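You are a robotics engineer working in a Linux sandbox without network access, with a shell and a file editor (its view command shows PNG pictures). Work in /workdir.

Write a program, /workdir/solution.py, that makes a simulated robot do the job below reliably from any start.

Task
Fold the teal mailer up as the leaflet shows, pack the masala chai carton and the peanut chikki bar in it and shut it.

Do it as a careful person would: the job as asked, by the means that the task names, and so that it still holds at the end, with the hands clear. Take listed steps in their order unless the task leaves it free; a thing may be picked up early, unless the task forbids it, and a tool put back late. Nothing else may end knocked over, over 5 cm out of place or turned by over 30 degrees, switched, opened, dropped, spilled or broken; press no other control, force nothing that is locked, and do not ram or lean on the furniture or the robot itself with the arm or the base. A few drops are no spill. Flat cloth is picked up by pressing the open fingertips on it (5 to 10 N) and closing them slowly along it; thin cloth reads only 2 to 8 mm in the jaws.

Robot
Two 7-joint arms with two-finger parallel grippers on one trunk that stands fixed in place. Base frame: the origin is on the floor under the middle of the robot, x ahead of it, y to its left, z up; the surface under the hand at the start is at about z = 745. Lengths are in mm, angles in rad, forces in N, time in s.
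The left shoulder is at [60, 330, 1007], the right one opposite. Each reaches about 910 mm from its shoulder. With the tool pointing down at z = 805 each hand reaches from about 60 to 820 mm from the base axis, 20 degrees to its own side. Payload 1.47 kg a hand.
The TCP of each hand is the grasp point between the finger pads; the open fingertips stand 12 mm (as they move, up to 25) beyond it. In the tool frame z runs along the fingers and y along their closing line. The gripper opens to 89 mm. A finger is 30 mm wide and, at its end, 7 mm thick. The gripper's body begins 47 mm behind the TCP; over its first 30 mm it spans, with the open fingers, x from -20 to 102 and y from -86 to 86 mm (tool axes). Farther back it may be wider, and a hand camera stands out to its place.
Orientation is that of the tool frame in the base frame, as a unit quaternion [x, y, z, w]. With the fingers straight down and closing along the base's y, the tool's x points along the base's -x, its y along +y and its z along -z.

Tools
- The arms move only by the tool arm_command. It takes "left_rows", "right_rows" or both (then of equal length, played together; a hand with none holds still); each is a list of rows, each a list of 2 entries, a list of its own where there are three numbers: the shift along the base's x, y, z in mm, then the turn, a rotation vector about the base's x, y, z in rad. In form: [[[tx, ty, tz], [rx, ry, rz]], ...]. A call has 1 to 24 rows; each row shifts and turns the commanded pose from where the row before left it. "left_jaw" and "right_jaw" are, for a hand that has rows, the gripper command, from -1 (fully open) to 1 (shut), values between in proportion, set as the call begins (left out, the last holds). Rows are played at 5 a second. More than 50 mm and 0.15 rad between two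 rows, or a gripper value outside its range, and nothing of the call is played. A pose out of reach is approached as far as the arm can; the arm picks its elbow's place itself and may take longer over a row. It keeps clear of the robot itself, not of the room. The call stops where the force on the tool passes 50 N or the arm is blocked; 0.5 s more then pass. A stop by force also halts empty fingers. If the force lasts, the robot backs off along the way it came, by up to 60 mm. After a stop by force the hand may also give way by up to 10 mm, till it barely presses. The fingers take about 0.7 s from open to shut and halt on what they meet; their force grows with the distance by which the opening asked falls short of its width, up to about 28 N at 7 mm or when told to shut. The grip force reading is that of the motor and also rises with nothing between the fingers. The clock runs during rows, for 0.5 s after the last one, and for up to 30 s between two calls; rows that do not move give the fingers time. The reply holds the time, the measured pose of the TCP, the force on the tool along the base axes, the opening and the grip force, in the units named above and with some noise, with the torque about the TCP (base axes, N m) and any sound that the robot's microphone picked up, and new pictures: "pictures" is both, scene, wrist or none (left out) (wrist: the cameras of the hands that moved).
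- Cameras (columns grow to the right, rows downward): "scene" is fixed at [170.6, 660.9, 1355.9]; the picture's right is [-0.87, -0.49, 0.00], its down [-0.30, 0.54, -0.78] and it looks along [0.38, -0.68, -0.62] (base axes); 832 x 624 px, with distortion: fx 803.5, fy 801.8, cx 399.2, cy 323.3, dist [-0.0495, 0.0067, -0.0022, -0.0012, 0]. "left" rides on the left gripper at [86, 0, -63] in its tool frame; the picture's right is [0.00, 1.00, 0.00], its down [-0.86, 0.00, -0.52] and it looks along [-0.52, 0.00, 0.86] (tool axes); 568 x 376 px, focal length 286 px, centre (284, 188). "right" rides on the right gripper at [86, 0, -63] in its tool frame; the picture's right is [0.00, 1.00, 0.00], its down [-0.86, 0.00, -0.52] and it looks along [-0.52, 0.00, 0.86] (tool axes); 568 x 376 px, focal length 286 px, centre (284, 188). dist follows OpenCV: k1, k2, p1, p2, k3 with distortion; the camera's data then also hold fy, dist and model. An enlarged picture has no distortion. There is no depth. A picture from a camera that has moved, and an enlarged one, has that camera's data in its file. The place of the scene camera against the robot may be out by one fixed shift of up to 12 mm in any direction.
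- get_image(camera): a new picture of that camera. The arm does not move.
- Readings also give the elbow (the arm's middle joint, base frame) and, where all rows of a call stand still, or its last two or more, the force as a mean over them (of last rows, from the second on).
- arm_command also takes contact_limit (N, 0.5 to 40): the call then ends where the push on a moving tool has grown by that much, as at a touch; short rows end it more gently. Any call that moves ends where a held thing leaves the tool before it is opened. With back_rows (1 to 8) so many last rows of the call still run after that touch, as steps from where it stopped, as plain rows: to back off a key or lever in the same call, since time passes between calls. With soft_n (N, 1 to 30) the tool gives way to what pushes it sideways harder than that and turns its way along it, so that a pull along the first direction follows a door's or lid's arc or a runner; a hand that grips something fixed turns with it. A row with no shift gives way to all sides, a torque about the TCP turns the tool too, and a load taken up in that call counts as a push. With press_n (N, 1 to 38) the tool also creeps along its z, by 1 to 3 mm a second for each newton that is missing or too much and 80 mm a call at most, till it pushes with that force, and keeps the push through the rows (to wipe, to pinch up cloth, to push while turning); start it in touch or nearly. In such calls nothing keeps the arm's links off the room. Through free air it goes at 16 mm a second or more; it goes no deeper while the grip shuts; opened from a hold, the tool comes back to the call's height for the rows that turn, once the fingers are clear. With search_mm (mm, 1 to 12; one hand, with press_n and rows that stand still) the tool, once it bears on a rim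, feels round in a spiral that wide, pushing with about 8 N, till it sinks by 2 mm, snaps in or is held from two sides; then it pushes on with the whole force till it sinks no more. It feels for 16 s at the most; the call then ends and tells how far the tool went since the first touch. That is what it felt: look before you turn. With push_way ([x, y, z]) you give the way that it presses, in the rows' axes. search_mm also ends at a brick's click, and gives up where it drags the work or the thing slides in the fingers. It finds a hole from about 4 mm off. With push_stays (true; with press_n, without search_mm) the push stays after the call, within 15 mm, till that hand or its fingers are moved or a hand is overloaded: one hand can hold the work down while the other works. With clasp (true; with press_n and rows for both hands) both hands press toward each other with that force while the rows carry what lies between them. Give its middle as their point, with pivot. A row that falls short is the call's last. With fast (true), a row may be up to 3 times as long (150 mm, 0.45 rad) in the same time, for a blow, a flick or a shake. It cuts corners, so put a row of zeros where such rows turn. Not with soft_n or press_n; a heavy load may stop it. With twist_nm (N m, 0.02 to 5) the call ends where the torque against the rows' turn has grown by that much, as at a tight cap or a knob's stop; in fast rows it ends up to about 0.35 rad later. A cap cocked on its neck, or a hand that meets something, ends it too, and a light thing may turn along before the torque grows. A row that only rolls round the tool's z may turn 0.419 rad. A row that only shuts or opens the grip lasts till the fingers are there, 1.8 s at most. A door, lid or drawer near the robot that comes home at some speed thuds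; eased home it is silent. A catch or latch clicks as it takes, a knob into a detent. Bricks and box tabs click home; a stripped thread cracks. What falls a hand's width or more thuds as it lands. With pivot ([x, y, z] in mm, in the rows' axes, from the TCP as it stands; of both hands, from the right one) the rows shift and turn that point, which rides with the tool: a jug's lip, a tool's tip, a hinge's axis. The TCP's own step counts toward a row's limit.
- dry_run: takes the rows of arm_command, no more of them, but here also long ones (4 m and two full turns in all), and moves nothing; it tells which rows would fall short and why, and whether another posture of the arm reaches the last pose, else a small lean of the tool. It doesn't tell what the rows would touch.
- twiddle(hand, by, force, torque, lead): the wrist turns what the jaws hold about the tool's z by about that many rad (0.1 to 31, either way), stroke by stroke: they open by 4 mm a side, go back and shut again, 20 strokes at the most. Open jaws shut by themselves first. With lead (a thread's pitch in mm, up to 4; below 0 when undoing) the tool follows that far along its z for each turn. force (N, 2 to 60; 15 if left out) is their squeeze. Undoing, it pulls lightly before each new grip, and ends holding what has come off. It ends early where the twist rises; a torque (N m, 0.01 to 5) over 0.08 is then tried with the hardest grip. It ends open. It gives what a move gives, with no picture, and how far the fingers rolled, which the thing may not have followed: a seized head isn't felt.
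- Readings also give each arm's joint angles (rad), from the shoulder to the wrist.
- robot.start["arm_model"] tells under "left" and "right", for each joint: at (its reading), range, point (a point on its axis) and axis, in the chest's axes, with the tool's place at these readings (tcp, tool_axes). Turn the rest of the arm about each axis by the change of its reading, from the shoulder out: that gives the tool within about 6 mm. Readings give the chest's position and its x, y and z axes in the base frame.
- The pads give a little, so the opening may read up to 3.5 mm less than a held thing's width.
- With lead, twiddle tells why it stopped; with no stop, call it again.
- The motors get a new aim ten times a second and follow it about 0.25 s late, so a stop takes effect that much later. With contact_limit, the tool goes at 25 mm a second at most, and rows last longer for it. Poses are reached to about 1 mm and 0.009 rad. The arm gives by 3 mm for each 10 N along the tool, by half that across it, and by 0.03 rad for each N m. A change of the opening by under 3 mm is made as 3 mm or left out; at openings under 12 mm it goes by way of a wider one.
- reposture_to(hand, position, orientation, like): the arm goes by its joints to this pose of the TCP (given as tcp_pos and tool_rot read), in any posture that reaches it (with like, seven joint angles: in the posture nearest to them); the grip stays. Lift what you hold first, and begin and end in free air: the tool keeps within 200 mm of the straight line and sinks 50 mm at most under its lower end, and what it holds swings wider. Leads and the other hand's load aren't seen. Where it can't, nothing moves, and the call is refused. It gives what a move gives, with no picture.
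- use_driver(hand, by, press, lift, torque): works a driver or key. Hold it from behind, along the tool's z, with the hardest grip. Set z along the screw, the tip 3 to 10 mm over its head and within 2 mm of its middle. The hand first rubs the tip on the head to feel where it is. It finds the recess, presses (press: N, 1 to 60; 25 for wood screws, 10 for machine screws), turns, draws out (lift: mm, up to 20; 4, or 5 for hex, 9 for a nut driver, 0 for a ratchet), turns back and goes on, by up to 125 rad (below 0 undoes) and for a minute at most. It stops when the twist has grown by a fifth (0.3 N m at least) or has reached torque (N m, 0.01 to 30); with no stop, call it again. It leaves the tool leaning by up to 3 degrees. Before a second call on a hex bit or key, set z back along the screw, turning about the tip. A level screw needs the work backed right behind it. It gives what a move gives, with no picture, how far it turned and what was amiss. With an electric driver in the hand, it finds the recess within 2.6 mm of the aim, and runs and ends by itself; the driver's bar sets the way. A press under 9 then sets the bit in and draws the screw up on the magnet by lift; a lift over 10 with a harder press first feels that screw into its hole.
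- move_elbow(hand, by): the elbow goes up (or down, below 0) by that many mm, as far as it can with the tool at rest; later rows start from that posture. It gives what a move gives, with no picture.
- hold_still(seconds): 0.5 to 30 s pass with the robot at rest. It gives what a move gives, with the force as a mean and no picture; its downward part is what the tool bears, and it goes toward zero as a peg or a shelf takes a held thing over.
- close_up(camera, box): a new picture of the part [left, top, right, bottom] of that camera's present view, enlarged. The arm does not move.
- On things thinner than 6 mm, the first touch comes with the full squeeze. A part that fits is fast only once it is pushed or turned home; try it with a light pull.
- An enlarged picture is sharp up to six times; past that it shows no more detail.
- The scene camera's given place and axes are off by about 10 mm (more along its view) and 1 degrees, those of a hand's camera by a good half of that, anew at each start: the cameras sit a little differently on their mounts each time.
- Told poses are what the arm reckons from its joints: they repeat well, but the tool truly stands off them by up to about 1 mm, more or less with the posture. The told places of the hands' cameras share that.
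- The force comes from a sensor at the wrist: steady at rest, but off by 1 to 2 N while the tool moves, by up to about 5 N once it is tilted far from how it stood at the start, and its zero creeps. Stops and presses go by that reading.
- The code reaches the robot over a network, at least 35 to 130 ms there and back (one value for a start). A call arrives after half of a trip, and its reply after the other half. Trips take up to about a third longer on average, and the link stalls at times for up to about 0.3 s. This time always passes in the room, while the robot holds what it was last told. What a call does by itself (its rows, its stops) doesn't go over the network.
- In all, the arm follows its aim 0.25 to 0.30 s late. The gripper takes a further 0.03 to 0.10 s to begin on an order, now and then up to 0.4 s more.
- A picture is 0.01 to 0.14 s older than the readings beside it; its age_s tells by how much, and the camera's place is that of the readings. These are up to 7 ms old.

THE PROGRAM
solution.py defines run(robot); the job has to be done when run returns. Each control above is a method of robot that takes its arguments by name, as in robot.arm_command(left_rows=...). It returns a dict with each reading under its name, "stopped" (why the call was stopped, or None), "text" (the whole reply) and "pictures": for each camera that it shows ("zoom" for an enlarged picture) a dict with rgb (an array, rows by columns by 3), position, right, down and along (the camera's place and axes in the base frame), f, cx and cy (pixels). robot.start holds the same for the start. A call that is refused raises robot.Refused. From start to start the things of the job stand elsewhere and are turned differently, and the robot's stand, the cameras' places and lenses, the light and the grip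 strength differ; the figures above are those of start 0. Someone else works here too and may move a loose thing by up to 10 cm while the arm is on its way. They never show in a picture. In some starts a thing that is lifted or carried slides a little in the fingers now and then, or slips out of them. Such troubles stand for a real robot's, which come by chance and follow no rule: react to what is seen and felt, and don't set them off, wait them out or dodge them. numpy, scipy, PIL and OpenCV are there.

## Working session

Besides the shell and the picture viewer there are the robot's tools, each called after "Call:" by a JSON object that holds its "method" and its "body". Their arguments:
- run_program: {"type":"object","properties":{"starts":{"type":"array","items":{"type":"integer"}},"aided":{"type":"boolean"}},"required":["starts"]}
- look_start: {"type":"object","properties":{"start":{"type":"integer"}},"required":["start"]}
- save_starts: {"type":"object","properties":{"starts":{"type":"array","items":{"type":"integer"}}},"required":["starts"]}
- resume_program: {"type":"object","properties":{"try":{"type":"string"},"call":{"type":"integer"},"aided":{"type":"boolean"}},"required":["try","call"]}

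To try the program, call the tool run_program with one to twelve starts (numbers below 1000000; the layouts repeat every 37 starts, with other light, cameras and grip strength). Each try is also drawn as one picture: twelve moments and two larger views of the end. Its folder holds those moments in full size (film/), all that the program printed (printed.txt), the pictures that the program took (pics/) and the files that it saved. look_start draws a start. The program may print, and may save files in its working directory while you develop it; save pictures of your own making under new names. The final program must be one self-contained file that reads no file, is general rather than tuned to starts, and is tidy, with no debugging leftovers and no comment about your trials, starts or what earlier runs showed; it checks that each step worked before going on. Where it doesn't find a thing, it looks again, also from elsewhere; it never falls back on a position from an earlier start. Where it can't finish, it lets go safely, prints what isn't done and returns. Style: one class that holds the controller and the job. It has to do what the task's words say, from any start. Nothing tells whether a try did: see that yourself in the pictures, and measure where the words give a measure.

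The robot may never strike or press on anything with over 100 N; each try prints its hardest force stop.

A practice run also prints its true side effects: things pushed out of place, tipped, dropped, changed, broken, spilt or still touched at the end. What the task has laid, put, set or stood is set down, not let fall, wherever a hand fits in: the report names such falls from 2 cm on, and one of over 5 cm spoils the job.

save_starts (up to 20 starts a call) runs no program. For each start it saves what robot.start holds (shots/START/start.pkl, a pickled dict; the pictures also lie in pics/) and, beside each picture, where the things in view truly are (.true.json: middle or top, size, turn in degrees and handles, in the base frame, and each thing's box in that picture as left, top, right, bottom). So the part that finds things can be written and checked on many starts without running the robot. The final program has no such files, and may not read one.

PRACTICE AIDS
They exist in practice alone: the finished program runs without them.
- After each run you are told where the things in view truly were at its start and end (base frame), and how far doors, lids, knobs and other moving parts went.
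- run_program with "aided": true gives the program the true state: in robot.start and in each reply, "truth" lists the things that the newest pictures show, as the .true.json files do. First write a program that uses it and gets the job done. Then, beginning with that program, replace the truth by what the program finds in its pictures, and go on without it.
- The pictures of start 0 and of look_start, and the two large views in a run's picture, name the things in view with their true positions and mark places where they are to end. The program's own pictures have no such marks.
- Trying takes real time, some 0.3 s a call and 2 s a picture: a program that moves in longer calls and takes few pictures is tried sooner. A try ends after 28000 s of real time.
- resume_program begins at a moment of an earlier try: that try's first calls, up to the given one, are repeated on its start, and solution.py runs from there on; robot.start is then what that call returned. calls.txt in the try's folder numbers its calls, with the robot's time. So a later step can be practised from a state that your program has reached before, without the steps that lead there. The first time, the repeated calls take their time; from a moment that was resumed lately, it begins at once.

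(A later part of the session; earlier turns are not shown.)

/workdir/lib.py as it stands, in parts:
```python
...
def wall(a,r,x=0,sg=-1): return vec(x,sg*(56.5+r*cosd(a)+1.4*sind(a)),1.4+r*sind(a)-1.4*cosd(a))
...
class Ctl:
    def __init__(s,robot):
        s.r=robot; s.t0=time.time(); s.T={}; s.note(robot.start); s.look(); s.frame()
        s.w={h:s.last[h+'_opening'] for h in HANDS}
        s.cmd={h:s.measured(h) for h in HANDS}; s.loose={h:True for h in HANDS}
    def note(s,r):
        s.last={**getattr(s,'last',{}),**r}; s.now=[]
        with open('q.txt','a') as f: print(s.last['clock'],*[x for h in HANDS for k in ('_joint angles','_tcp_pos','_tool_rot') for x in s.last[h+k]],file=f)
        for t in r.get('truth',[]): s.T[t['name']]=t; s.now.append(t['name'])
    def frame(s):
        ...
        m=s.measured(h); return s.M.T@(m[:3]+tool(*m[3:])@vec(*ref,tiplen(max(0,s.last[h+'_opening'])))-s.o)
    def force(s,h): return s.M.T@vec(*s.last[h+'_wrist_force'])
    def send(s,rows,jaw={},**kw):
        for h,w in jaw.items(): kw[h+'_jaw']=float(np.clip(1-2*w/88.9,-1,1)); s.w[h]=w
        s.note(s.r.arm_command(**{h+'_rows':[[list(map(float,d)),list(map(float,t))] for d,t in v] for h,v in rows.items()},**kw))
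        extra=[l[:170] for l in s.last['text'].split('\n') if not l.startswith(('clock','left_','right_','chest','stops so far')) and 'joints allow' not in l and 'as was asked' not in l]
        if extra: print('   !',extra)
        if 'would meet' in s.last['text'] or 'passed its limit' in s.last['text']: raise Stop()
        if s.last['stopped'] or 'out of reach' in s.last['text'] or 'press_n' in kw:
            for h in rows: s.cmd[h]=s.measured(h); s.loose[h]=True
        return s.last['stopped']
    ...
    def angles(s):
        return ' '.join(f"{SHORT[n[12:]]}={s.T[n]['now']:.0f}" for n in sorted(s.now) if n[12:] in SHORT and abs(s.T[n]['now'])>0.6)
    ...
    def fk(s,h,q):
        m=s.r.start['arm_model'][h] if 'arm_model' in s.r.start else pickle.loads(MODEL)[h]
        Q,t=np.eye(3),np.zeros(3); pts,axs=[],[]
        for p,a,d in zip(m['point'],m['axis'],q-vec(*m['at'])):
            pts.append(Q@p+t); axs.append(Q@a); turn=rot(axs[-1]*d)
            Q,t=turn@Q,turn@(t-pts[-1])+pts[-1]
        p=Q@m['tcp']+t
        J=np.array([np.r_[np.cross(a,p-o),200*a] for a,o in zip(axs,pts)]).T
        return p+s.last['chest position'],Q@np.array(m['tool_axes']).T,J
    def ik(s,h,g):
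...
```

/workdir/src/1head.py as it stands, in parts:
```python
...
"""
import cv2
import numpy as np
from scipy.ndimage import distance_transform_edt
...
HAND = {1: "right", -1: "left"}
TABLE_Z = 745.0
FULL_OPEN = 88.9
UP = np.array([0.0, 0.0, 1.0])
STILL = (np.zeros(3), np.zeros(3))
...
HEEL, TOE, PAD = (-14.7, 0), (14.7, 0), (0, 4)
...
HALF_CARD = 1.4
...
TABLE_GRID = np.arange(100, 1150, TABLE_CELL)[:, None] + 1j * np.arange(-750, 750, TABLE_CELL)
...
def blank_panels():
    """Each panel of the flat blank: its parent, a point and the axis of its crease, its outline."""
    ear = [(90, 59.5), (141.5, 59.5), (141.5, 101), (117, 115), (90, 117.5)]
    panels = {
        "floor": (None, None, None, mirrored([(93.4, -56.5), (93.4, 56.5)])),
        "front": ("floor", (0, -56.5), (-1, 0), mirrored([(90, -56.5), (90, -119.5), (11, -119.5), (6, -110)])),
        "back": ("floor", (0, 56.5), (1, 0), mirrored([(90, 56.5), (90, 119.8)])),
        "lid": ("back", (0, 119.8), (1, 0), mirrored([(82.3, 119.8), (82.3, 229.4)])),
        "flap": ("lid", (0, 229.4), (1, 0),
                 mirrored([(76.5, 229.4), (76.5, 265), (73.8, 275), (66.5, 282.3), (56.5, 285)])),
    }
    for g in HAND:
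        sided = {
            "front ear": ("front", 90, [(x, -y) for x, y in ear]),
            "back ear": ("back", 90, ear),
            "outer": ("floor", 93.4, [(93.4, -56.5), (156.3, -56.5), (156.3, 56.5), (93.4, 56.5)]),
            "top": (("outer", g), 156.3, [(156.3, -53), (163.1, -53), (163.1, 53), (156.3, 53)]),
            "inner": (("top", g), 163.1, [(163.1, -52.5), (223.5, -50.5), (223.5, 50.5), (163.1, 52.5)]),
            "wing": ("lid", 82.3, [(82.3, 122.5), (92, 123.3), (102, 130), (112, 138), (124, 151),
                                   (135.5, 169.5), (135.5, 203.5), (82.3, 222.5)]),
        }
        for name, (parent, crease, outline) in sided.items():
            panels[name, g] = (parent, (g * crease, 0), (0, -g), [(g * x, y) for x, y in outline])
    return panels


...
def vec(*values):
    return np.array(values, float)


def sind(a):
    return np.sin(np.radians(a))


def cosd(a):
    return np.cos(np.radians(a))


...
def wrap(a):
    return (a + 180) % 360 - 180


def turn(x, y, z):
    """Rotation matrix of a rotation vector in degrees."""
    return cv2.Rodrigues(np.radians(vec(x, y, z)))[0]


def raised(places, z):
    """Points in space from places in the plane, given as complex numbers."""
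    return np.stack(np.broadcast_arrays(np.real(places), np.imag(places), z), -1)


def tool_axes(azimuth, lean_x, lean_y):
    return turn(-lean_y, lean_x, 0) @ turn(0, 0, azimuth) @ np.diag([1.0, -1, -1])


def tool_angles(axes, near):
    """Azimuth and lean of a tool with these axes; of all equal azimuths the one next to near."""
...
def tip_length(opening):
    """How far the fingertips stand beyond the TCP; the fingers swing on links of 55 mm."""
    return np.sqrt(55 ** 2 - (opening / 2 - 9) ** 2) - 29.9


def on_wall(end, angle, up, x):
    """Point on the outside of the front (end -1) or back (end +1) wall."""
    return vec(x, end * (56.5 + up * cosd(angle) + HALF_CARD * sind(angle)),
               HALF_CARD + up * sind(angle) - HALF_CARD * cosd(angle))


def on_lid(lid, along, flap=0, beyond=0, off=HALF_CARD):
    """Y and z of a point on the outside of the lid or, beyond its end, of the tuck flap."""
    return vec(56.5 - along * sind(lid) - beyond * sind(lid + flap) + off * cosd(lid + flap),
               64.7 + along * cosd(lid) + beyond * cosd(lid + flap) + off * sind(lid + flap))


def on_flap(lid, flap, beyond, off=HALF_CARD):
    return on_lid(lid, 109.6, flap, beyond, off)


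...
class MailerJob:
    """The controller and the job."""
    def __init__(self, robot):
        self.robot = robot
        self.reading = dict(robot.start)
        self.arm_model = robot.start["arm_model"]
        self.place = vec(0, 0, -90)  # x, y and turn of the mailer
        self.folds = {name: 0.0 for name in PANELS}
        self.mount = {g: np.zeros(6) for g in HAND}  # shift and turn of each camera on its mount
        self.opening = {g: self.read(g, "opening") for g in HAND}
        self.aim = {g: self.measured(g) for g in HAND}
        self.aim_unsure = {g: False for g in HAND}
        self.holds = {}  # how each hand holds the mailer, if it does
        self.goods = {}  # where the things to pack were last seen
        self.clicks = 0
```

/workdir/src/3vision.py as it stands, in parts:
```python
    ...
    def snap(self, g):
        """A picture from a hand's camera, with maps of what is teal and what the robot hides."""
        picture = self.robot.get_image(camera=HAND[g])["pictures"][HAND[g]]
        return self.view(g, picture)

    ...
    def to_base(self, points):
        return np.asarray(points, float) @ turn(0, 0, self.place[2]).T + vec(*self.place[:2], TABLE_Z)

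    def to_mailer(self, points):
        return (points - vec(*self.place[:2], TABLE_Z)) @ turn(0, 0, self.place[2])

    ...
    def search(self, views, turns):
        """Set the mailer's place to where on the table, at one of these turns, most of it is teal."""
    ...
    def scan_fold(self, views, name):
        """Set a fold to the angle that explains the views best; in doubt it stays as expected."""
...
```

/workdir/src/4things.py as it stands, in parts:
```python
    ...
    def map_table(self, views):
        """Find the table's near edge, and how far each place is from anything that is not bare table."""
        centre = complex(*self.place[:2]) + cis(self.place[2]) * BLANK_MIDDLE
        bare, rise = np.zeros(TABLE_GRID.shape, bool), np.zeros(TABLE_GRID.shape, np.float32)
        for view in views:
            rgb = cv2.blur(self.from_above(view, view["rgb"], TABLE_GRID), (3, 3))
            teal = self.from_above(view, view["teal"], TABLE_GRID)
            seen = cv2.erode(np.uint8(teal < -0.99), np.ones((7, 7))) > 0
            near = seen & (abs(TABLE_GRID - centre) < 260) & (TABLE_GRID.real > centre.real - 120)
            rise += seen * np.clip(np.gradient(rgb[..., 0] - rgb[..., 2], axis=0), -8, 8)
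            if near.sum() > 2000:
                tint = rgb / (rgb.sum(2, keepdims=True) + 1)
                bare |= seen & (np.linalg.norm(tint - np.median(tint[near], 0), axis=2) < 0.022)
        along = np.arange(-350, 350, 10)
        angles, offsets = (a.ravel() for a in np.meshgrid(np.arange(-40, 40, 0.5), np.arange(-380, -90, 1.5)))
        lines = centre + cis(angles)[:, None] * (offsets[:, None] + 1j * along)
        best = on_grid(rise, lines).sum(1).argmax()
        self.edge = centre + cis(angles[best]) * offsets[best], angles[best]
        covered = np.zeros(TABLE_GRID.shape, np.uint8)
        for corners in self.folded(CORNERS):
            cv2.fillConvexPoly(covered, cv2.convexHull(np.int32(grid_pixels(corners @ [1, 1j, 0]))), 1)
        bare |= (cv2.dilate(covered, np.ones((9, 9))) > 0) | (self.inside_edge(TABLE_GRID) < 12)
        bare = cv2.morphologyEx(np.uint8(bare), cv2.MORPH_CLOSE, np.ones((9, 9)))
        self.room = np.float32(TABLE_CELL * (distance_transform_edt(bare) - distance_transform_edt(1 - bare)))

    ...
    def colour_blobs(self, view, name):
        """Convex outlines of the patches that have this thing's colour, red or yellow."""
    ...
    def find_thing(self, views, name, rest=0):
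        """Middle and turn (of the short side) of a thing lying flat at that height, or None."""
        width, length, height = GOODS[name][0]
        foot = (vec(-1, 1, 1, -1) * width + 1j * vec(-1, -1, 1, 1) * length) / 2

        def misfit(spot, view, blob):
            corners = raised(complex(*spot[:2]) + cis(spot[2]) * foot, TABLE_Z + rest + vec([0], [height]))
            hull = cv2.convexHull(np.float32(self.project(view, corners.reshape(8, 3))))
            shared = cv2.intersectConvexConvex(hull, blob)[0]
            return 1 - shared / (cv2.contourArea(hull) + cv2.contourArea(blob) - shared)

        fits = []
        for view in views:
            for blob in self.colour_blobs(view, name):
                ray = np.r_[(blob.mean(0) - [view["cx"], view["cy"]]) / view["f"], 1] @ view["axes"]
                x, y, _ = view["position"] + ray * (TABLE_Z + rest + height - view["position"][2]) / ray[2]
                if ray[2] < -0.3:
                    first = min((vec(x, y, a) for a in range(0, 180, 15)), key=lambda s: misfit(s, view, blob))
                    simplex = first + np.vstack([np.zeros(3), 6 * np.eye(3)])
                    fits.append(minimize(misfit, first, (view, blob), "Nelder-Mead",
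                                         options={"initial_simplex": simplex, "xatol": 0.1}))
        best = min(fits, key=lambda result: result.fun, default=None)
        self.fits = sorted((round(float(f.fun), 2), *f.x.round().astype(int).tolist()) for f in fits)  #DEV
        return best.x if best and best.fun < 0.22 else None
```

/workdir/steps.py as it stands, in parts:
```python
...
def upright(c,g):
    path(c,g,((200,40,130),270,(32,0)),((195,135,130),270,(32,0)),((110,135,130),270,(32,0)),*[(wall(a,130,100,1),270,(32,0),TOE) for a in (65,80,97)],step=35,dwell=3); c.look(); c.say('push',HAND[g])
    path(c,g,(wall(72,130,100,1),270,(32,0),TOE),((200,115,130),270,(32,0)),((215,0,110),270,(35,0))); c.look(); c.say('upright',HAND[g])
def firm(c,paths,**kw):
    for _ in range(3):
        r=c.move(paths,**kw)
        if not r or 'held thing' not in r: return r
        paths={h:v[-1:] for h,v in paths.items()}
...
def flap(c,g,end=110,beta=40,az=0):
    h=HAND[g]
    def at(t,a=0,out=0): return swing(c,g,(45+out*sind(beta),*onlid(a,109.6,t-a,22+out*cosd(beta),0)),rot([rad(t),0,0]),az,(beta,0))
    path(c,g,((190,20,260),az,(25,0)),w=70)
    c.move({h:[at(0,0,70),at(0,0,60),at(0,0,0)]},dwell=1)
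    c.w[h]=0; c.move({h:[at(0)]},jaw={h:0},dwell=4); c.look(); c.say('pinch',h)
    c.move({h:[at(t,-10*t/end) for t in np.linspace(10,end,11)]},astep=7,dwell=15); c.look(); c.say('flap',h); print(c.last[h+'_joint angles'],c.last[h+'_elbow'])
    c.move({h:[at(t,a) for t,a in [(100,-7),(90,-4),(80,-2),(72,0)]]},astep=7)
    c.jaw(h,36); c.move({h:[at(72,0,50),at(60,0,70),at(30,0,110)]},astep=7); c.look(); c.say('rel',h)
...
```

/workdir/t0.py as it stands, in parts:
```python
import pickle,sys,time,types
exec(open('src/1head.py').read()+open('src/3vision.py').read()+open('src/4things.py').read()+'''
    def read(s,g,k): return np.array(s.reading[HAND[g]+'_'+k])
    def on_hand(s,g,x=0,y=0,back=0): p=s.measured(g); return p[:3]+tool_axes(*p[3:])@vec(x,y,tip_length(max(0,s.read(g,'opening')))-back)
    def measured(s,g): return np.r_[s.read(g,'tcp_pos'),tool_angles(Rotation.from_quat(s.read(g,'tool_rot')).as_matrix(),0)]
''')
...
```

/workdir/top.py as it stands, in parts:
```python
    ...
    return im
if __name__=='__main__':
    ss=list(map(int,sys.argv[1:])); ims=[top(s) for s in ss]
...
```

View /workdir/v/a.png

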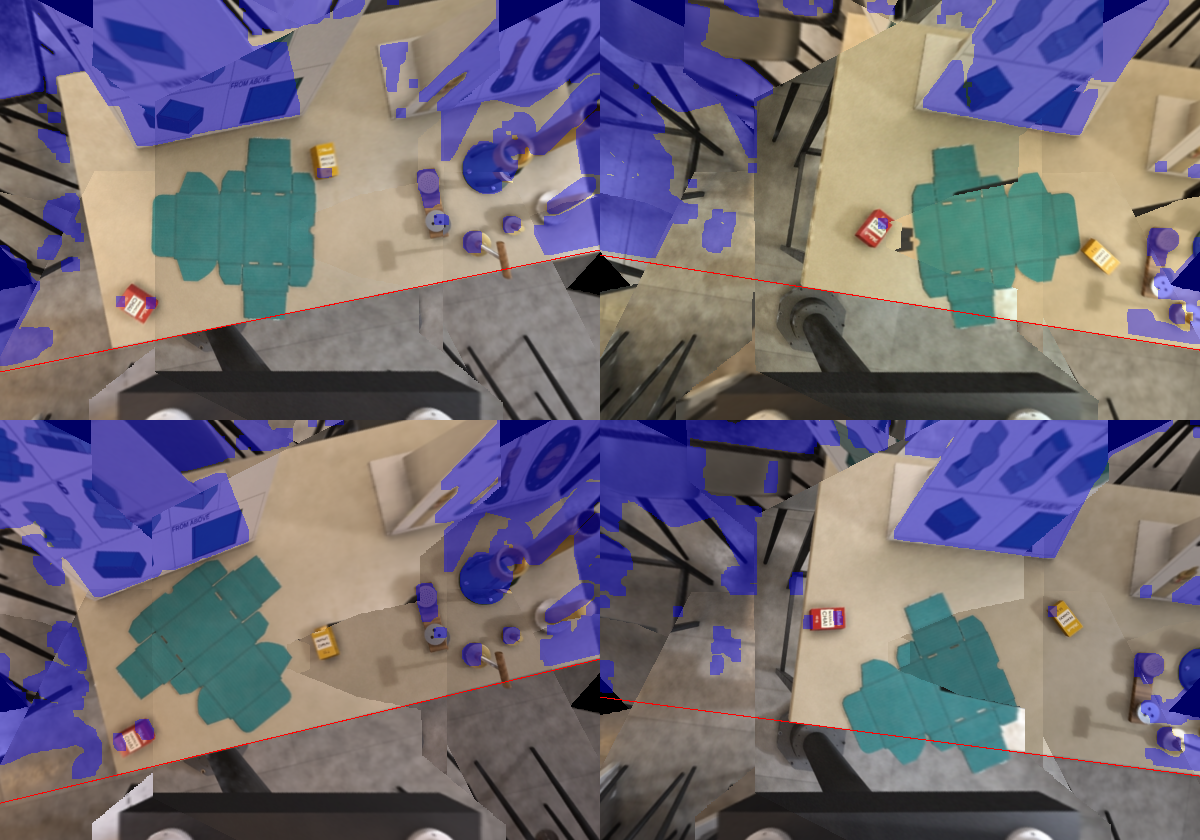

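```bash
cd /workdir; python3 - <<'E'
s=open('src/4things.py').read()
s=s.replace("bare, rise = np.zeros(TABLE_GRID.shape, bool), np.zeros(TABLE_GRID.shape, np.float32)","votes, rise = np.zeros((2, *TABLE_GRID.shape), np.float32)")
s=s.replace('''                tint = rgb / (rgb.sum(2, keepdims=True) + 1)
                bare |= seen & (np.linalg.norm(tint - np.median(tint[near], 0), axis=2) < 0.022)
''','''                light = rgb.sum(2) + 1
                tint = rgb / light[..., None]
                alike = np.linalg.norm(tint - np.median(tint[near], 0), axis=2) < 0.022
                votes += seen * np.where(alike & (light > 0.65 * np.median(light[near])), 1, -0.8)
''')
s=s.replace("bare |= (cv2.dilate(covered","bare = (votes > 0) | (cv2.dilate(covered")
a=s.index("        fits = []\n")
s=s[:a]+'''        blobs = [(view, blob) for view in views for blob in self.colour_blobs(view, name)]
        spots = []
        for view, blob in blobs:
            ray = np.r_[(blob.mean(0) - [view["cx"], view["cy"]]) / view["f"], 1] @ view["axes"]
            x, y, _ = view["position"] + ray * (TABLE_Z + rest + height - view["position"][2]) / min(ray[2], -0.2)
            first = min((vec(x, y, a) for a in range(0, 180, 15)), key=lambda spot: misfit(spot, view, blob))
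            simplex = first + np.vstack([np.zeros(3), 6 * np.eye(3)])
            result = minimize(misfit, first, (view, blob), "Nelder-Mead", options={"initial_simplex": simplex})
            if result.fun < 0.25:
                support = sum(max(0, 0.3 - misfit(result.x, *pair)) for pair in blobs)
                spots.append((support, *result.x))
        self.fits = np.round(sorted(spots)[::-1], 2).tolist()  #DEV
        return vec(*max(spots)[1:]) if spots else None

'''
open('src/4things.py','w').write(s)
s=open('src/1head.py').read()
s=s.replace("import cv2\n","import re\n\nimport cv2\n")
s=s.replace("        self.clicks = 0\n","        self.clicks = 0\n        self.in_work = []  # the folds that the present step may change\n")
open('src/1head.py','w').write(s)
E
cat > src/2motion.py <<'EOF'
    # ------------------------------------------------------------------ readings

    def note(self, reply):
        self.reading.update(reply)
        self.clicks += sum(line.count("click") for line in reply["text"].split("\n") if line.startswith("heard"))

    def read(self, g, name):
        return np.array(self.reading[f"{HAND[g]}_{name}"], float)

    def measured(self, g):
        """The hand's pose; its azimuth is counted on through the range of the last joint."""
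        tcp, axes = self.read(g, "tcp_pos"), Rotation.from_quat(self.read(g, "tool_rot")).as_matrix()
        forearm = tcp - 200 * axes[:, 2] - self.read(g, "elbow")
        near = np.degrees(np.arctan2(forearm[1], forearm[0]) - g * self.read(g, "joint angles")[6])
        return np.r_[tcp, tool_angles(axes, near)]

    def on_hand(self, g, x=0, y=0, back=0):
        """A point given in tool axes from between the fingertips, in the base frame."""
        pose = self.measured(g)
        return pose[:3] + tool_axes(*pose[3:]) @ vec(x, y, tip_length(max(0, self.read(g, "opening"))) - back)

    def tip(self, g, spot=(0, 0)):
        """Where a spot of the fingertips is, in the terms of that hand's waypoints."""
        return self.to_mailer(self.on_hand(g, spot[0], g * spot[1])) * (g, 1, 1)

    @staticmethod
    def require(condition, otherwise):
        if not condition:
            raise RuntimeError(otherwise)

    # ------------------------------------------------------------------ moving

    def pose(self, g, tip, azimuth, lean=(0, 0), spot=(0, 0), pitch=0, opening=None):
        """The pose for a waypoint; with pitch, the hand is then turned about the mailer's X."""
        heading = (azimuth if g > 0 else 180 - azimuth) + wrap(self.place[2] + 90) - 90
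        axes = tool_axes(heading - self.place[2], g * lean[0], lean[1])
        axes = turn(0, 0, self.place[2]) @ turn(pitch, 0, 0) @ axes
        length = tip_length(self.opening[g] if opening is None else opening)
        tcp = self.to_base(vec(*tip) * (g, 1, 1)) - axes @ vec(spot[0], g * spot[1], length)
        return np.r_[tcp, tool_angles(axes, heading)]

    def send(self, rows, jaws=None, **options):
        """One call of arm_command. Tells why it ended early, if that was a touch or a lost hold."""
        for g, opening in (jaws or {}).items():
            options[f"{HAND[g]}_jaw"] = float(np.clip(1 - 2 * opening / FULL_OPEN, -1, 1))
            self.opening[g] = opening
        for g, steps in rows.items():
            options[f"{HAND[g]}_rows"] = np.array(steps).tolist()
        self.note(self.robot.arm_command(**options))
        stopped, text = self.reading["stopped"], self.reading["text"]
        if stopped or "press_n" in options or "now the measured one" in text or "out of reach" in text:
            for g in rows:
                self.aim[g], self.aim_unsure[g] = self.measured(g), True
        self.require(not re.search("would meet|passed its limit|blocked", text), f"the arm was stopped ({stopped})")
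        return stopped

    def move(self, paths, step=45, turn_step=8, dwell=0, carrying=False, **options):
        """Lead the hands through their lists of poses, in step with each other."""
        for g in paths:
            if self.aim_unsure[g] and np.linalg.norm(self.read(g, "wrist_force")) < 1.2:
                self.aim[g], self.aim_unsure[g] = self.measured(g), False
        length = max(map(len, paths.values()))
        goals = [np.array([poses[min(i, len(poses) - 1)] for poses in paths.values()]) for i in range(length + dwell)]
        while goals:
            track = [np.array([self.aim[g] for g in paths])]
            for goal in goals:
                way = (goal - track[-1]).reshape(-1, 2, 3)
                count = (np.linalg.norm(way, axis=2) / (step, turn_step)).max()
                track += list(np.linspace(track[-1], goal, max(1, int(np.ceil(count - 1e-6))) + 1)[1:])
            part = np.array(track[:25])
            rows = {}
            for g, poses in zip(paths, part.swapaxes(0, 1)):
                rows[g] = [(b[:3] - a[:3], Rotation.from_matrix(tool_axes(*b[3:]) @ tool_axes(*a[3:]).T).as_rotvec())
                           for a, b in zip(poses, poses[1:])]
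                self.aim[g] = poses[-1]
            stopped = self.send(rows, **options)
            if stopped and (carrying or "held thing" not in stopped):
                return stopped
            row = re.search(r"stopped in row (\d+)", self.reading["text"])
            goals = track[int(row[1]):] if stopped and row else track[25:]
        return None

    def path(self, g, *waypoints, opening=None, **options):
        if opening is not None:
            options["jaws"] = {g: opening}
        return self.move({g: [self.pose(g, *point, opening=opening) for point in waypoints]}, **options)

    def shift(self, g, *offsets, **options):
        """Move by offsets in the base frame, each counted from the present aim."""
        return self.move({g: [self.aim[g] + np.r_[offset, 0, 0, 0] for offset in offsets]}, **options)

    def jaw(self, g, opening, rows=2):
        self.send({g: [STILL] * rows}, {g: opening})

    def press(self, g, newtons, rows, way=-UP, **options):
        self.send({g: [STILL] * rows}, press_n=newtons, push_way=(way / np.linalg.norm(way)).tolist(), **options)

    def kinematics(self, g, joints):
        """The TCP, the tool's axes and the Jacobian (turns weighed by 200 mm) at these joint angles."""
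        model = self.arm_model[HAND[g]]
        axes, origin, hinges = np.eye(3), np.zeros(3), []
        for point, axis, change in zip(model["point"], model["axis"], np.degrees(joints - model["at"])):
            point, axis = axes @ point + origin, axes @ axis
            hinges.append((point, axis))
            spin = turn(*axis * change)
            axes, origin = spin @ axes, spin @ (origin - point) + point
        tcp, (points, directions) = axes @ model["tcp"] + origin, np.swapaxes(hinges, 0, 1)
        jacobian = np.c_[np.cross(directions, tcp - points), 200 * directions].T
        return tcp + self.reading["chest position"], axes @ np.transpose(model["tool_axes"]), jacobian

    def shoulder(self, g):
        return complex(*self.arm_model[HAND[g]]["point"][0][:2])

    def repose(self, g, pose):
        """Go to a pose in free air with the elbow up, over the line from the shoulder to the wrist."""
        heading = np.angle(complex(*pose[:2]) - self.shoulder(g))
        joints = vec(g * heading, 0, 0, 1.7, 0, 1.4, g * (heading - np.radians(pose[3])))
        for _ in range(40):
            tcp, axes, jacobian = self.kinematics(g, joints)
            miss = np.r_[pose[:3] - tcp, 200 * Rotation.from_matrix(tool_axes(*pose[3:]) @ axes.T).as_rotvec()]
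            jacobian[:, 2] = 0
            change = jacobian.T @ np.linalg.solve(jacobian @ jacobian.T + 25 * np.eye(6), miss)
            joints += change * 0.4 / max(0.4, abs(change).max())
        joints = np.clip(joints, *np.transpose(self.arm_model[HAND[g]]["range"]))
        self.note(self.robot.reposture_to(hand=HAND[g], position=pose[:3].tolist(), like=joints.tolist(),
                                          orientation=Rotation.from_matrix(tool_axes(*pose[3:])).as_quat().tolist()))
        self.aim[g], self.aim_unsure[g] = self.measured(g), True

EOF
cat > src/6fold.py <<'EOF'
    # ------------------------------------------------------------------ looking and holding

    @staticmethod
    def lookout(azimuth):
        """A waypoint above and beside the mailer from which the hand's camera sees it."""
        return (145 + 30 * cosd(azimuth), 10 + 80 * sind(azimuth), 235), azimuth, \
            (12 * max(0, cosd(azimuth)), 12 * min(0, sind(azimuth)))

    def park(self, g, azimuth):
        """Bring a free hand to its lookout, with the elbow up."""
        self.release(g)
        goal = self.pose(g, *self.lookout(azimuth), opening=0)
        self.move({g: [np.r_[goal[:3], self.aim[g][3] + np.clip(goal[3] - self.aim[g][3], -30, 30), goal[4:]]]},
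                  jaws={g: 0})
        if abs(goal[3] - self.aim[g][3]) > 1 or abs(self.read(g, "joint angles")[2]) > 0.35:
            self.repose(g, goal)

    def track(self, views):
        """Bring the mailer's place and folds up to date; tells whether it was found."""
        expected = dict(self.folds)
        self.fit(views)
        self.folds.update(expected)
        for name in self.in_work:
            self.scan_fold(views, name)
        if self.fit(views):
            return True
        self.folds.update(expected)
        return False

    def look(self, g, azimuth=255):
        """Find the mailer from the lookout; if it is not where it was, also from higher up."""
        self.park(g, azimuth)
        place, views = self.place.copy(), [self.snap(g)]
        if self.track(views):
            return
        for other in (0, 90):
            self.place = place
            self.repose(g, self.pose(g, (150, 40 * sind(other), 330), other))
            views.append(self.snap(g))
            self.search(views, place[2] + np.arange(-60, 61, 3))
            if self.track(views):
                self.park(g, azimuth)
                return
        self.place = place
        raise RuntimeError("the mailer cannot be made out")

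    def hold(self, g, where, azimuth, lean, spot, newtons=28, slant=0.35):
        """Press the mailer to the table with the shut fingers, leaning out of the other hand's way."""
        x, y, z = where
        if g in self.holds:
            self.release(g)
        else:
            self.park(g, azimuth)
            self.path(g, ((x + 50, y, 115), azimuth, (lean, 0), spot))
        self.path(g, *[((x + 12, y, z + 30), azimuth, (lean, 0), spot)] * 2, ((x, y, z + 4), azimuth, (lean, 0), spot))
        inward = self.shoulder(g) - complex(*self.aim[g][:2])
        way = raised(slant * inward / abs(inward), -1)
        self.holds[g] = way
        self.press(g, newtons, 8, way, push_stays=True)
        self.require(abs(self.tip(g, spot)[2] - z) < 4, "the holding finger missed its place")

    def pinch(self, g):
        """Take the front wall between the fingers."""
        self.release(g)
        self.path(g, ((110, -61, 125), 180, (30, 0)), *[((75, -61, 80), 180, (30, 0))] * 3,
                  ((45, -59, 24), 180, (30, 0)), opening=40, dwell=1)
        self.holds[g] = None
        self.path(g, ((45, -56.5, 24), 180, (30, 0)), opening=0, dwell=3)
        self.require(1 < self.read(g, "opening") < 6, "the front wall is not in the fingers")

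    def release(self, g):
        if g not in self.holds:
            return
        way = self.holds.pop(g)
        back = -tool_axes(*self.aim[g][3:])[:, 2]
        if way is None:
            self.jaw(g, 30)
            self.shift(g, 75 * back)
        else:
            self.aim[g], self.aim_unsure[g] = self.measured(g), False
            self.shift(g, -12 * way, -12 * way + 40 * (back + UP))
            self.aim_unsure[g] = True

    # ------------------------------------------------------------------ folding the box

    def fold_front(self, g):
        """Lift the front wall from under the table's edge and crease it well past upright."""
        if self.folds["front"] < 20:
            self.arrange_blank(g)
        self.hold(-g, (15, 30, 3), 90, 33, PAD, 26)
        self.look(g, 90)
        self.require(np.linalg.norm(self.tip(-g, PAD)[:2] - (15, 30)) < 12, "the blank has moved")
        under = vec(0, 0.5, -0.866)
        tips = [(25, -140, 80), (25, -128, 25), (25, -128, -26), (25, -108, -26)]
        tips += [on_wall(-1, a, 63, 25) + under * depth
                 for a, depth in [(0, 23), (8, 22), (16, 20), (28, 18), (42, 16), (60, 13)]]
        if self.folds["front"] >= 20:
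            tips = [(25, -140, 80), (25, -135, 12)] + tips[-3:]
        self.path(g, *[(tip, 90, (0, -30), TOE) for tip in tips[:2]])
        self.path(g, *[(tip, 90, (0, -30), TOE) for tip in tips[2:]], step=25)
        self.folds["front"] = 84
        self.path(g, *[(on_wall(-1, a, up, 25), 90, (0, -lean), TOE) for a, up, lean in
                       [(75, 51, 28), (90, 52, 25), (110, 53, 20), (125, 53, 15), (140, 53, 12), (150, 53, 10)]], dwell=25)
        self.path(g, *[(on_wall(-1, a, 53, 25), 90, (0, -8), TOE) for a in (125, 100, 70)], ((40, -110, 100), 90))
        self.folds["front ear", 1] = self.folds["front ear", -1] = -10
        self.look(g, 70)
        self.require(self.folds["front"] > 72, "the front wall does not stand")

    def crease_back(self, g):
        """Hold the back wall down and raise the floor by the front wall; laid down again, the
        floor leaves the back wall and the lid slanting off the table."""
        def lifted(a):
            pitch = 0.72 * a
            tip = 45, 56.5 - 113 * cosd(a) + 22.6 * sind(pitch), HALF_CARD + 113 * sind(a) + 22.6 * cosd(pitch)
            return tip, 180, (30, 0), (0, 0), -pitch

        if self.folds["back"] > 20:
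            return
        self.hold(-g, (70, 88, 3), 90, 33, PAD, 22)
        self.pinch(g)
        self.path(g, *map(lifted, range(0, 61, 10)), dwell=20)
        self.path(g, *map(lifted, (50, 40, 30)))
        self.folds["back"] = 30
        self.release(-g)
        self.path(-g, ((190, 60, 90), 90, (33, 0), PAD))
        self.path(g, *map(lifted, (20, 10, 0)))
        self.holds[-g] = -UP
        self.hold(-g, (162, 10, 3), 90, 33, PAD, 30)
        self.look(g)
        self.require(self.folds["back"] > 20, "the back wall did not rise")

    def fold_back(self, g):
        """Push the lid up from behind its wing, then crease the back wall well past upright."""
        def behind(a, up, x, lower=0, lean=32):
            return on_wall(1, a, up, x) - lower * UP, 270, (lean, 0), TOE

        if -g not in self.holds:
            self.hold(-g, (162, 10, 3), 90, 33, PAD, 30)
            self.look(g)
        self.path(g, ((185, 60, 130), 270, (25, 0)), *[(tip, 270, (25, 0), TOE) for tip in
                                                       [(175, 215, 80), (108, 228, 50), (100, 225, 15)]])
        self.path(g, behind(20, 158, 84, 40, 25), behind(27, 157, 86, 36, 25), behind(35, 156, 88, 32, 27),
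                  behind(45, 156, 90, 27, 30), behind(60, 156, 93, 22, 30), step=25)
        self.folds["back"] = 88
        self.path(g, behind(75, 157, 93, 22, 30), behind(90, 132, 98), behind(105, 128, 98), behind(120, 120, 90),
                  behind(130, 100, 76), behind(138, 75, 68), behind(142, 58, 62), behind(147, 54, 60), step=25, dwell=45)
        self.path(g, behind(140, 60, 64), behind(134, 80, 70), behind(128, 100, 80), behind(118, 122, 95),
                  behind(100, 128, 100), behind(85, 130, 103), behind(68, 130, 108),
                  ((200, 110, 130), 270, (32, 0)), ((200, 0, 140), 270, (20, 0)), step=25)
        self.folds["back ear", 1] = self.folds["back ear", -1] = -14
        self.look(g)
        self.require(self.folds["back"] > 78, "the back wall does not stand")

    def fold_ear(self, g, end):
        """Sweep an ear of the front (end -1) or back wall inward, almost flat on its wall."""
        def against(a, z, lean):
            along, normal = vec(cosd(a), -end * sind(a), 0), vec(-sind(a), -end * cosd(a), 0)
            touch = vec(90, end * (56.5 + 0.15 * z), z) + 39 * along - HALF_CARD * normal
            return touch - np.clip(normal * (4, 3, 0), -1, 1) * (5, 14.7, 0), 270, lean

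        name = "back ear" if end > 0 else "front ear", g
        if -g not in self.holds:
            self.park(g, 255)
            self.look(-g, 0)
            self.hold(-g, (35, 0, 3), 0, 30, TOE)
            self.look(g)
        if end > 0:
            approach = [((190, 20, 85), (35, -8)), ((185, 115, 55), (52, -8)), ((170, 120, 40), (52, -10)),
                        ((131, 120, 30), (54, -14)), ((131, 100, 30), (54, -18))]
            sweep = [((130, 60, 29), 270, (54, -18)), ((127, 36, 26), 270, (53, -18)), ((121, 25, 22), 270, (50, -15)),
                     ((114, 16, 20), 270, (46, -12)), ((97, 8, 15), 270, (33, -10)),
                     against(115, 12, (20, -8)), against(140, 10, (12, -8)), against(163, 9, (10, -8))]
        else:
            approach = [(tip, (15, 0)) for tip in [(170, -104, 70), (160, -106, 24), (126, -106, 20)]]
            sweep = [against(a, z, (lean, 0)) for a, z, lean in
                     [(-20, 18, 15), (15, 16, 15), (45, 16, 15), (70, 16, 12), (90, 16, 10),
                      (115, 14, 10), (140, 11, 10), (163, 10, 10)]]
        self.path(g, *[(tip, 270, lean) for tip, lean in approach])
        self.folds[name] = 91
        self.path(g, *sweep, step=12, turn_step=4, dwell=15)
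        self.path(g, against(140, 12, (10, -3)), against(115, 16, (12, -3)), against(90, 22, (15, -3)),
                  ((125, 0, 50), 270, (20, -3)), ((150, -5, 85), 270, (20, 0)), step=25)
        self.look(g)
        self.require(self.folds[name] > 65, "the ear still stands out")

    def fold_side(self, g):
        """Raise an outer side wall, roll its inner wall down over the ears and click the tabs in."""
        if self.holds.get(-g, UP) is not None:
            self.park(g, 255)
            self.look(-g)
            self.pinch(-g)
        if self.folds["back"] < 85:
            self.straighten_back(g)
        self.look(g)
        self.raise_side(g)
        self.lock_side(g)

    def straighten_back(self, g):
        self.path(g, *[(tip, 270, (32, 0)) for tip in [(200, 20, 140), (195, 135, 130), (110, 135, 130)]],
                  *[(on_wall(1, a, 130, 100), 270, (32, 0), TOE) for a in (65, 80, 97)], step=35, dwell=3)
        self.path(g, (on_wall(1, 72, 130, 100), 270, (32, 0), TOE), ((200, 115, 130), 270, (32, 0)),
                  ((200, 0, 140), 270, (20, 0)))
        self.folds.update(back=87, front=90)

    def raise_side(self, g):
        """Rock the box to lift the side off the table, get under it and push it up and over."""
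        pivot, tilt = (95, 11) if self.folds["outer", -g] > 45 else (200, 9)

        def rocked(part):
            a, arm = part * tilt, pivot - 45
            tip = pivot - arm * cosd(a) + 24 * sind(a), -56.5, arm * sind(a) + 24 * cosd(a)
            return self.pose(-g, tip, 180, (30 + a, 0))

        def beside(x, z, lean, spot=(0, 0)):
            return (x, -3, z), 270, (lean, 0), spot

        def outside(a, up, lean, spot):
            return beside(93.4 + up * cosd(a) + HALF_CARD * sind(a), HALF_CARD + up * sind(a), lean, spot)

        def low(*places):
            return [self.pose(g, *beside(x, z, 45)) for x, z in places]

        self.path(g, beside(235, 140, 30))
        self.move({g: low((245, 80), (250, 65), (238, 28)), -g: [rocked(0), rocked(1)]}, dwell=1)
        self.move({g: low((212, 28), (210, 30), (206, 35), (199, 42)),
                   -g: [rocked(part) for part in (1, 0.67, 0.33, 0)]}, step=8)
        self.path(g, outside(32, 108, 45, PAD), outside(45, 108, 42, PAD), outside(60, 110, 35, PAD),
                  outside(75, 112, 28, PAD), step=20)
        finger = (0, 27)
        self.path(g, outside(77, 112, 25, finger), opening=46, step=12)
        self.path(g, *[beside(*place, finger) for place in
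                       [(95, 113, 20), (80, 112, 18), (62, 100, 15), (52, 84, 10), (48, 66, 6)]], step=10)
        self.path(g, beside(47, 52, 3, finger), beside(46, 38, 0, finger), step=7)

    def lock_side(self, g):
        """Squeeze the inner wall to the outer one, then press on their top with the palm."""
        clicks = self.clicks
        for opening, z in [(38, 28), (32, 16), (32, 8), (20, 8), (0, 8)]:
            width = max(opening, 10)
            self.move({g: [self.pose(g, (95.3 - width / 2, -3, z), 270, opening=width)]}, jaws={g: opening},
                      step=6, dwell=2 if opening else 8)
        self.folds.update({("outer", g): 90, ("top", g): 93, ("inner", g): 86})
        self.jaw(g, 16)
        self.path(g, ((89, -3, 12), 270), ((89, 8, 20), 270, (0, -15)), ((89, 22, 25), 270, (0, -30)), step=12, dwell=1)
        self.press(g, 7, 6)
        self.press(g, 7, 4, jaws={g: 0})
        self.press(g, 12, 3, jaws={g: 16})
        self.press(g, 36, 10)
        self.shift(g, turn(0, 0, self.place[2]) @ (0, -3, 10))
        self.path(g, ((89, 0, 80), 270, (0, -20)), ((100, -15, 110), 270, (0, -5)), opening=26)
        self.look(g)
        self.require(self.clicks > clicks and self.folds["outer", g] > 80, "the tabs did not click in")

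    # ------------------------------------------------------------------ shutting it

    def hold_rim(self, g):
        """Press on the top of a side wall, unless that hand holds already."""
        if g not in self.holds:
            self.park(-g, 0)
            self.look(g, 0)
            self.hold(g, (90, -24, 66), 0, 15, TOE, 20, slant=0)
            self.look(-g, 0)

    def fold_flap(self, g):
        """Take the tuck flap by its corner and turn it about its crease, the lid staying upright."""
        def corner(pitch, lid=0, out=0):
            tip = 45 + out * sind(FLAP_LEAN), *on_flap(lid, pitch - lid, 24 + out * cosd(FLAP_LEAN), 0)
            return tip, 0, (FLAP_LEAN, 0), (0, 0), pitch

        self.hold_rim(-g)
        first = max(0, self.folds["flap"])
        self.path(g, corner(first, out=75), corner(first, out=65), corner(first), opening=70, dwell=1)
        self.path(g, corner(first), opening=0, dwell=4)
        self.require(1 < self.read(g, "opening") < 6, "the tuck flap is not in the fingers")
        self.folds["flap"] = 65
        self.path(g, *[corner(a, -a / 11) for a in np.linspace(first, 110, 12)], turn_step=7, dwell=15)
        self.path(g, corner(100, -7), corner(90, -4), corner(80, -2), corner(72), turn_step=7)
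        self.jaw(g, 36)
        self.path(g, corner(72, out=50), corner(60, out=70), corner(30, out=110), turn_step=7)
        self.look(g, 0)
        self.require(self.folds["flap"] > 50, "the tuck flap is not folded")

    def fold_wing(self, g):
        """Sweep a lid wing forward, almost flat on the lid."""
        def against(a, lean, lid=5, out=43):
            y, z = on_lid(lid, 52, off=0)
            y += HALF_CARD * cosd(a) - out * sind(a) + 4.2 * np.clip(3 * cosd(a), -1, 1)
            return (82.3 + out * cosd(a) + HALF_CARD * sind(a), y, z), 0, lean, HEEL

        self.hold_rim(-g)
        self.path(g, ((190, 80, 160), 0, (45, 0)), ((160, 85, 125), 0, (45, 0), HEEL), ((125, 85, 117), 0, (45, 0), HEEL))
        self.folds["wing", g] = 94
        self.path(g, *[against(a, (45, 0), 10) for a in (0, 25, 50, 70, 90)], against(115, (45, -8)),
                  against(140, (42, -16), 2), against(160, (40, -22), 0), against(175, (40, -24), -3), step=12, dwell=20)
        self.path(g, against(150, (42, -20)), against(120, (45, -10)), against(90, (45, 0)),
                  against(60, (45, 0), out=50), ((170, -20, 140), 0, (35, 0)), step=20)
        self.look(g, 0)
        self.require(self.folds["wing", g] > 80, "the wing is not folded")

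    def lower_lid(self, g):
        """Crease the lid by pushing it down till the tuck flap is just above the front wall."""
        def behind(a, off=HALF_CARD):
            return (28, *on_lid(a, 95, off=off) + (4.2, 0)), 0

        self.hold_rim(-g)
        self.path(g, ((110, 85, 215), 0, (5, 0)), ((28, 88, 200), 0), behind(0, 28))
        self.folds["lid"] = 32
        self.path(g, *map(behind, (0, 20, 40, 52, 62)), step=20, dwell=20)
        self.path(g, behind(45), behind(30), ((60, 10, 205), 0))
        self.look(g, 0)
        self.require(self.folds["lid"] > 22, "the lid did not come down")

    def tuck_lid(self, g):
        """Lead the tuck flap behind the front wall with a fingertip, then press the lid home."""
        def against(lid, flap, off=HALF_CARD):
            corner = 4.2 * np.clip((lid + flap - 125) / 15, -1, 1) * vec(cosd(35), sind(35))
            return (28, *on_flap(lid, flap, 36, off) - corner), 0, (0, -35)

        self.hold_rim(-g)
        lid, flap = self.folds["lid"] + self.folds["back"] - 90, self.folds["flap"]
        if lid < 62:
            self.path(g, ((40, -30, 205), 0, (0, -15)), against(lid, flap, 25), against(lid, flap))
            self.path(g, against(lid + 4, 85), against(min(lid + 10, 50), 105), against(52, 110), against(58, 110),
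                      against(64, 109), against(69, 106), step=10, dwell=20)
            self.path(g, against(69, 106, 12), ((28, -72, 110), 0, (0, -25)), ((60, -60, 170), 0, (0, -10)))
            self.folds.update(lid=69, flap=102)
            self.look(g, 0)
            self.require(self.folds["lid"] > 60 and self.folds["flap"] > 92, "the tuck flap is not in the box")
        self.path(g, ((28, -40, 140), 0, (0, -10)))
        self.folds.update(lid=91, flap=88)
        self.path(g, ((28, -42, 85), 0, (0, -10)), ((28, -44, 70), 0, (0, -10)), step=8, contact_limit=14)
        self.press(g, 9, 20)
        height = self.tip(g)[2]
        self.shift(g, 60 * UP)
        self.look(g, 0)
        self.require(height < 67 and self.folds["lid"] > 85, "the lid is not home")

EOF
cat > mock.py <<'EOF'
import pickle,sys,types,inspect
def load():
    ns={'FLAP_LEAN':55}; import glob
    exec(''.join(open(f).read() for f in sorted(glob.glob('src/[1-8]*.py'))),ns); return ns
ns=load(); globals().update(ns)
ST=pickle.load(open('shots/11/start.pkl','rb'))
class Mock:
    Refused=KeyError
    def __init__(s):
        s.start=ST; s.j=MailerJob(s); s.q={g:s.j.read(g,'joint angles') for g in HAND}; s.log={}; s.t=0
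        s.cmd={g:s.j.kinematics(g,s.q[g])[:2] for g in HAND}; s.w={1:0,-1:0}; s.lim=np.transpose(ST['arm_model']['left']['range']); s.tag=''
    def solve(s,g,n=4):
        q=s.q[g]; p,Q=s.cmd[g]
        for _ in range(n):
            a,A,J=s.j.kinematics(g,q); e=np.r_[p-a,200*cv2.Rodrigues(Q@A.T)[0][:,0]]
            if abs(e).max()<.7: break
            for _ in range(3):
                d=J.T@np.linalg.solve(J@J.T+60*np.eye(6),e); bad=((q<=s.lim[0])&(d<0))|((q>=s.lim[1])&(d>0))
                if not bad.any(): break
                J[:,bad]=0
            q=np.clip(q+d*.3/max(.3,abs(d).max()),*s.lim)
        s.q[g]=q; return np.linalg.norm(e)
    def elbow(s,g):
        m=ST['arm_model'][HAND[g]]; A=np.eye(3)
        for a,d in zip(m['axis'][:3],np.degrees(s.q[g]-m['at'])): A=turn(*(A@a)*d)@A
        return A@(vec(*m['point'][3])-m['point'][0])+m['point'][0]+[0,0,1007]
    def reply(s):
        r={'text':'','stopped':None}
        for g,h in HAND.items():
            p,Q=s.cmd[g]; r.update({h+'_tcp_pos':p,h+'_tool_rot':Rotation.from_matrix(Q).as_quat(),h+'_joint angles':s.q[g],h+'_elbow':s.elbow(g),h+'_opening':s.w[g]})
        return r
    def arm_command(s,**k):
        for g,h in HAND.items():
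            if h+'_jaw' in k: s.w[g]=(1-k[h+'_jaw'])*44.45
            for d,t in k.get(h+'_rows',[]):
                if np.linalg.norm(d)>50 or np.linalg.norm(t)>.15: print('TOO LONG',s.tag,d,t)
                if not any(d+t): continue
                p,Q=s.cmd[g]; s.cmd[g]=p+d,turn(*np.degrees(t))@Q; e=s.solve(g,12)
                l=s.log.setdefault((s.tag,g),[0,9999,None]); l[1]=min(l[1],s.elbow(g)[2])
                if e>l[0]: l[0]=e; l[2]=(s.j.to_mailer(p).round(),s.q[g].round(1))
        s.t+=.6+.2*max(len(k.get(h+'_rows',[])) for h in HAND.values())
        return s.reply()
    def reposture_to(s,hand,position,orientation,like):
        g=1 if hand=='right' else -1; s.q[g]=vec(*like); s.cmd[g]=vec(*position),Rotation.from_quat(orientation).as_matrix(); s.solve(g,30); s.t+=2.5
        return s.reply()
def trial(x,y,a,g,only=None):
    m=Mock(); j=m.j; j.place=vec(x,y,a-90); j.snap=lambda g:0; j.track=lambda v:True; j.require=lambda *a:0; j.arrange_blank=lambda g:0
    for k in HAND: j.repose(k,j.pose(k,*j.lookout(90)))
    for tag,f,*ar in [('front',j.fold_front,g),('crease',j.crease_back,g),('back',j.fold_back,g),('bear',j.fold_ear,g,1),('fear',j.fold_ear,g,-1),('bear',j.fold_ear,-g,1),('fear',j.fold_ear,-g,-1),('side',j.fold_side,-g),('side',j.fold_side,g),('flap',j.fold_flap,g),('wing',j.fold_wing,g),('wing',j.fold_wing,-g),('lid',j.lower_lid,-g),('tuck',j.tuck_lid,-g)]:
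        if only and tag not in only: continue
        m.tag=tag
        if tag=='flap': j.release(-g)
        f(*ar)
        if tag=='fear': j.folds['back']=80
    return m
def show(a):
    m=trial(*a)
    return f"{a[:4]} "+' '.join(f"{t}{'RL'[g<0]}:{e:.0f}" for (t,g),(e,z,_) in m.log.items() if e>3)+' | '+' '.join(f"{t}{'RL'[g<0]}^{z:.0f}" for (t,g),(e,z,_) in m.log.items() if z<960)
if __name__=='__main__':
    from multiprocessing import Pool
    print(trial(450,0,-13,1).t)
    with Pool(2) as p:
        for r in p.imap(show,[(x,y,a,1) for x in (400,480,560) for y,a in ((0,0),(0,20),(0,-20),(150,0),(150,20),(-150,0),(-150,-20),(230,15),(-230,-15))]): print(r)
EOF
time python3 mock.py
```

```text
389.3
(400, 0, 0, 1)  | 
(400, 0, 20, 1)  | 
(400, 0, -20, 1) flapR:234 | flapR^842
(400, 150, 0, 1) bearR:6 | 
(400, 150, 20, 1) backR:11 fearL:8 | fearL^870
(400, -150, 0, 1) frontR:6 bearL:6 | frontR^874
(400, -150, -20, 1) fearR:8 sideL:4 | fearR^870
(400, 230, 15, 1) backR:27 | 
(400, -230, -15, 1) frontR:9 lidL:12 | frontR^865
(480, 0, 0, 1)  | 
(480, 0, 20, 1) backR:30 | bearR^929
(480, 0, -20, 1) tuckL:10 | bearL^929
(480, 150, 0, 1)  | 
(480, 150, 20, 1) creaseR:122 backR:112 | creaseR^949 backR^945
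(480, -150, 0, 1)  | 
(480, -150, -20, 1) lidL:11 | 
(480, 230, 15, 1) frontR:138 creaseR:108 backR:85 bearR:122 | frontR^912 creaseR^941 backR^944
(480, -230, -15, 1) frontL:51 creaseL:85 bearL:92 lidL:53 tuckL:117 | frontL^924 creaseL^922 bearL^942
(560, 0, 0, 1) backR:25 | 
(560, 0, 20, 1) creaseR:49 backR:93 bearR:19 | bearR^876 sideR^959
(560, 0, -20, 1) bearL:19 sideL:20 | bearL^876 sideL^958
(560, 150, 0, 1) creaseR:118 backR:99 | creaseR^947 backR^944 bearL^947
(560, 150, 20, 1) frontR:44 creaseR:90 backR:139 bearR:6 | creaseR^940 backR^946 bearR^877
(560, -150, 0, 1) backR:22 lidL:41 | bearR^947
(560, -150, -20, 1) frontL:44 creaseL:40 bearL:76 sideL:49 lidL:52 | frontL^926 creaseL^931 bearL^877
(560, 230, 15, 1) frontR:120 creaseR:101 backR:151 | frontR^913 backR^941
(560, -230, -15, 1) frontL:64 creaseL:21 sideL:67 lidL:99 | frontL^923 creaseL^932
real	0m11.007s
user	0m20.059s
sys	0m0.151s
```

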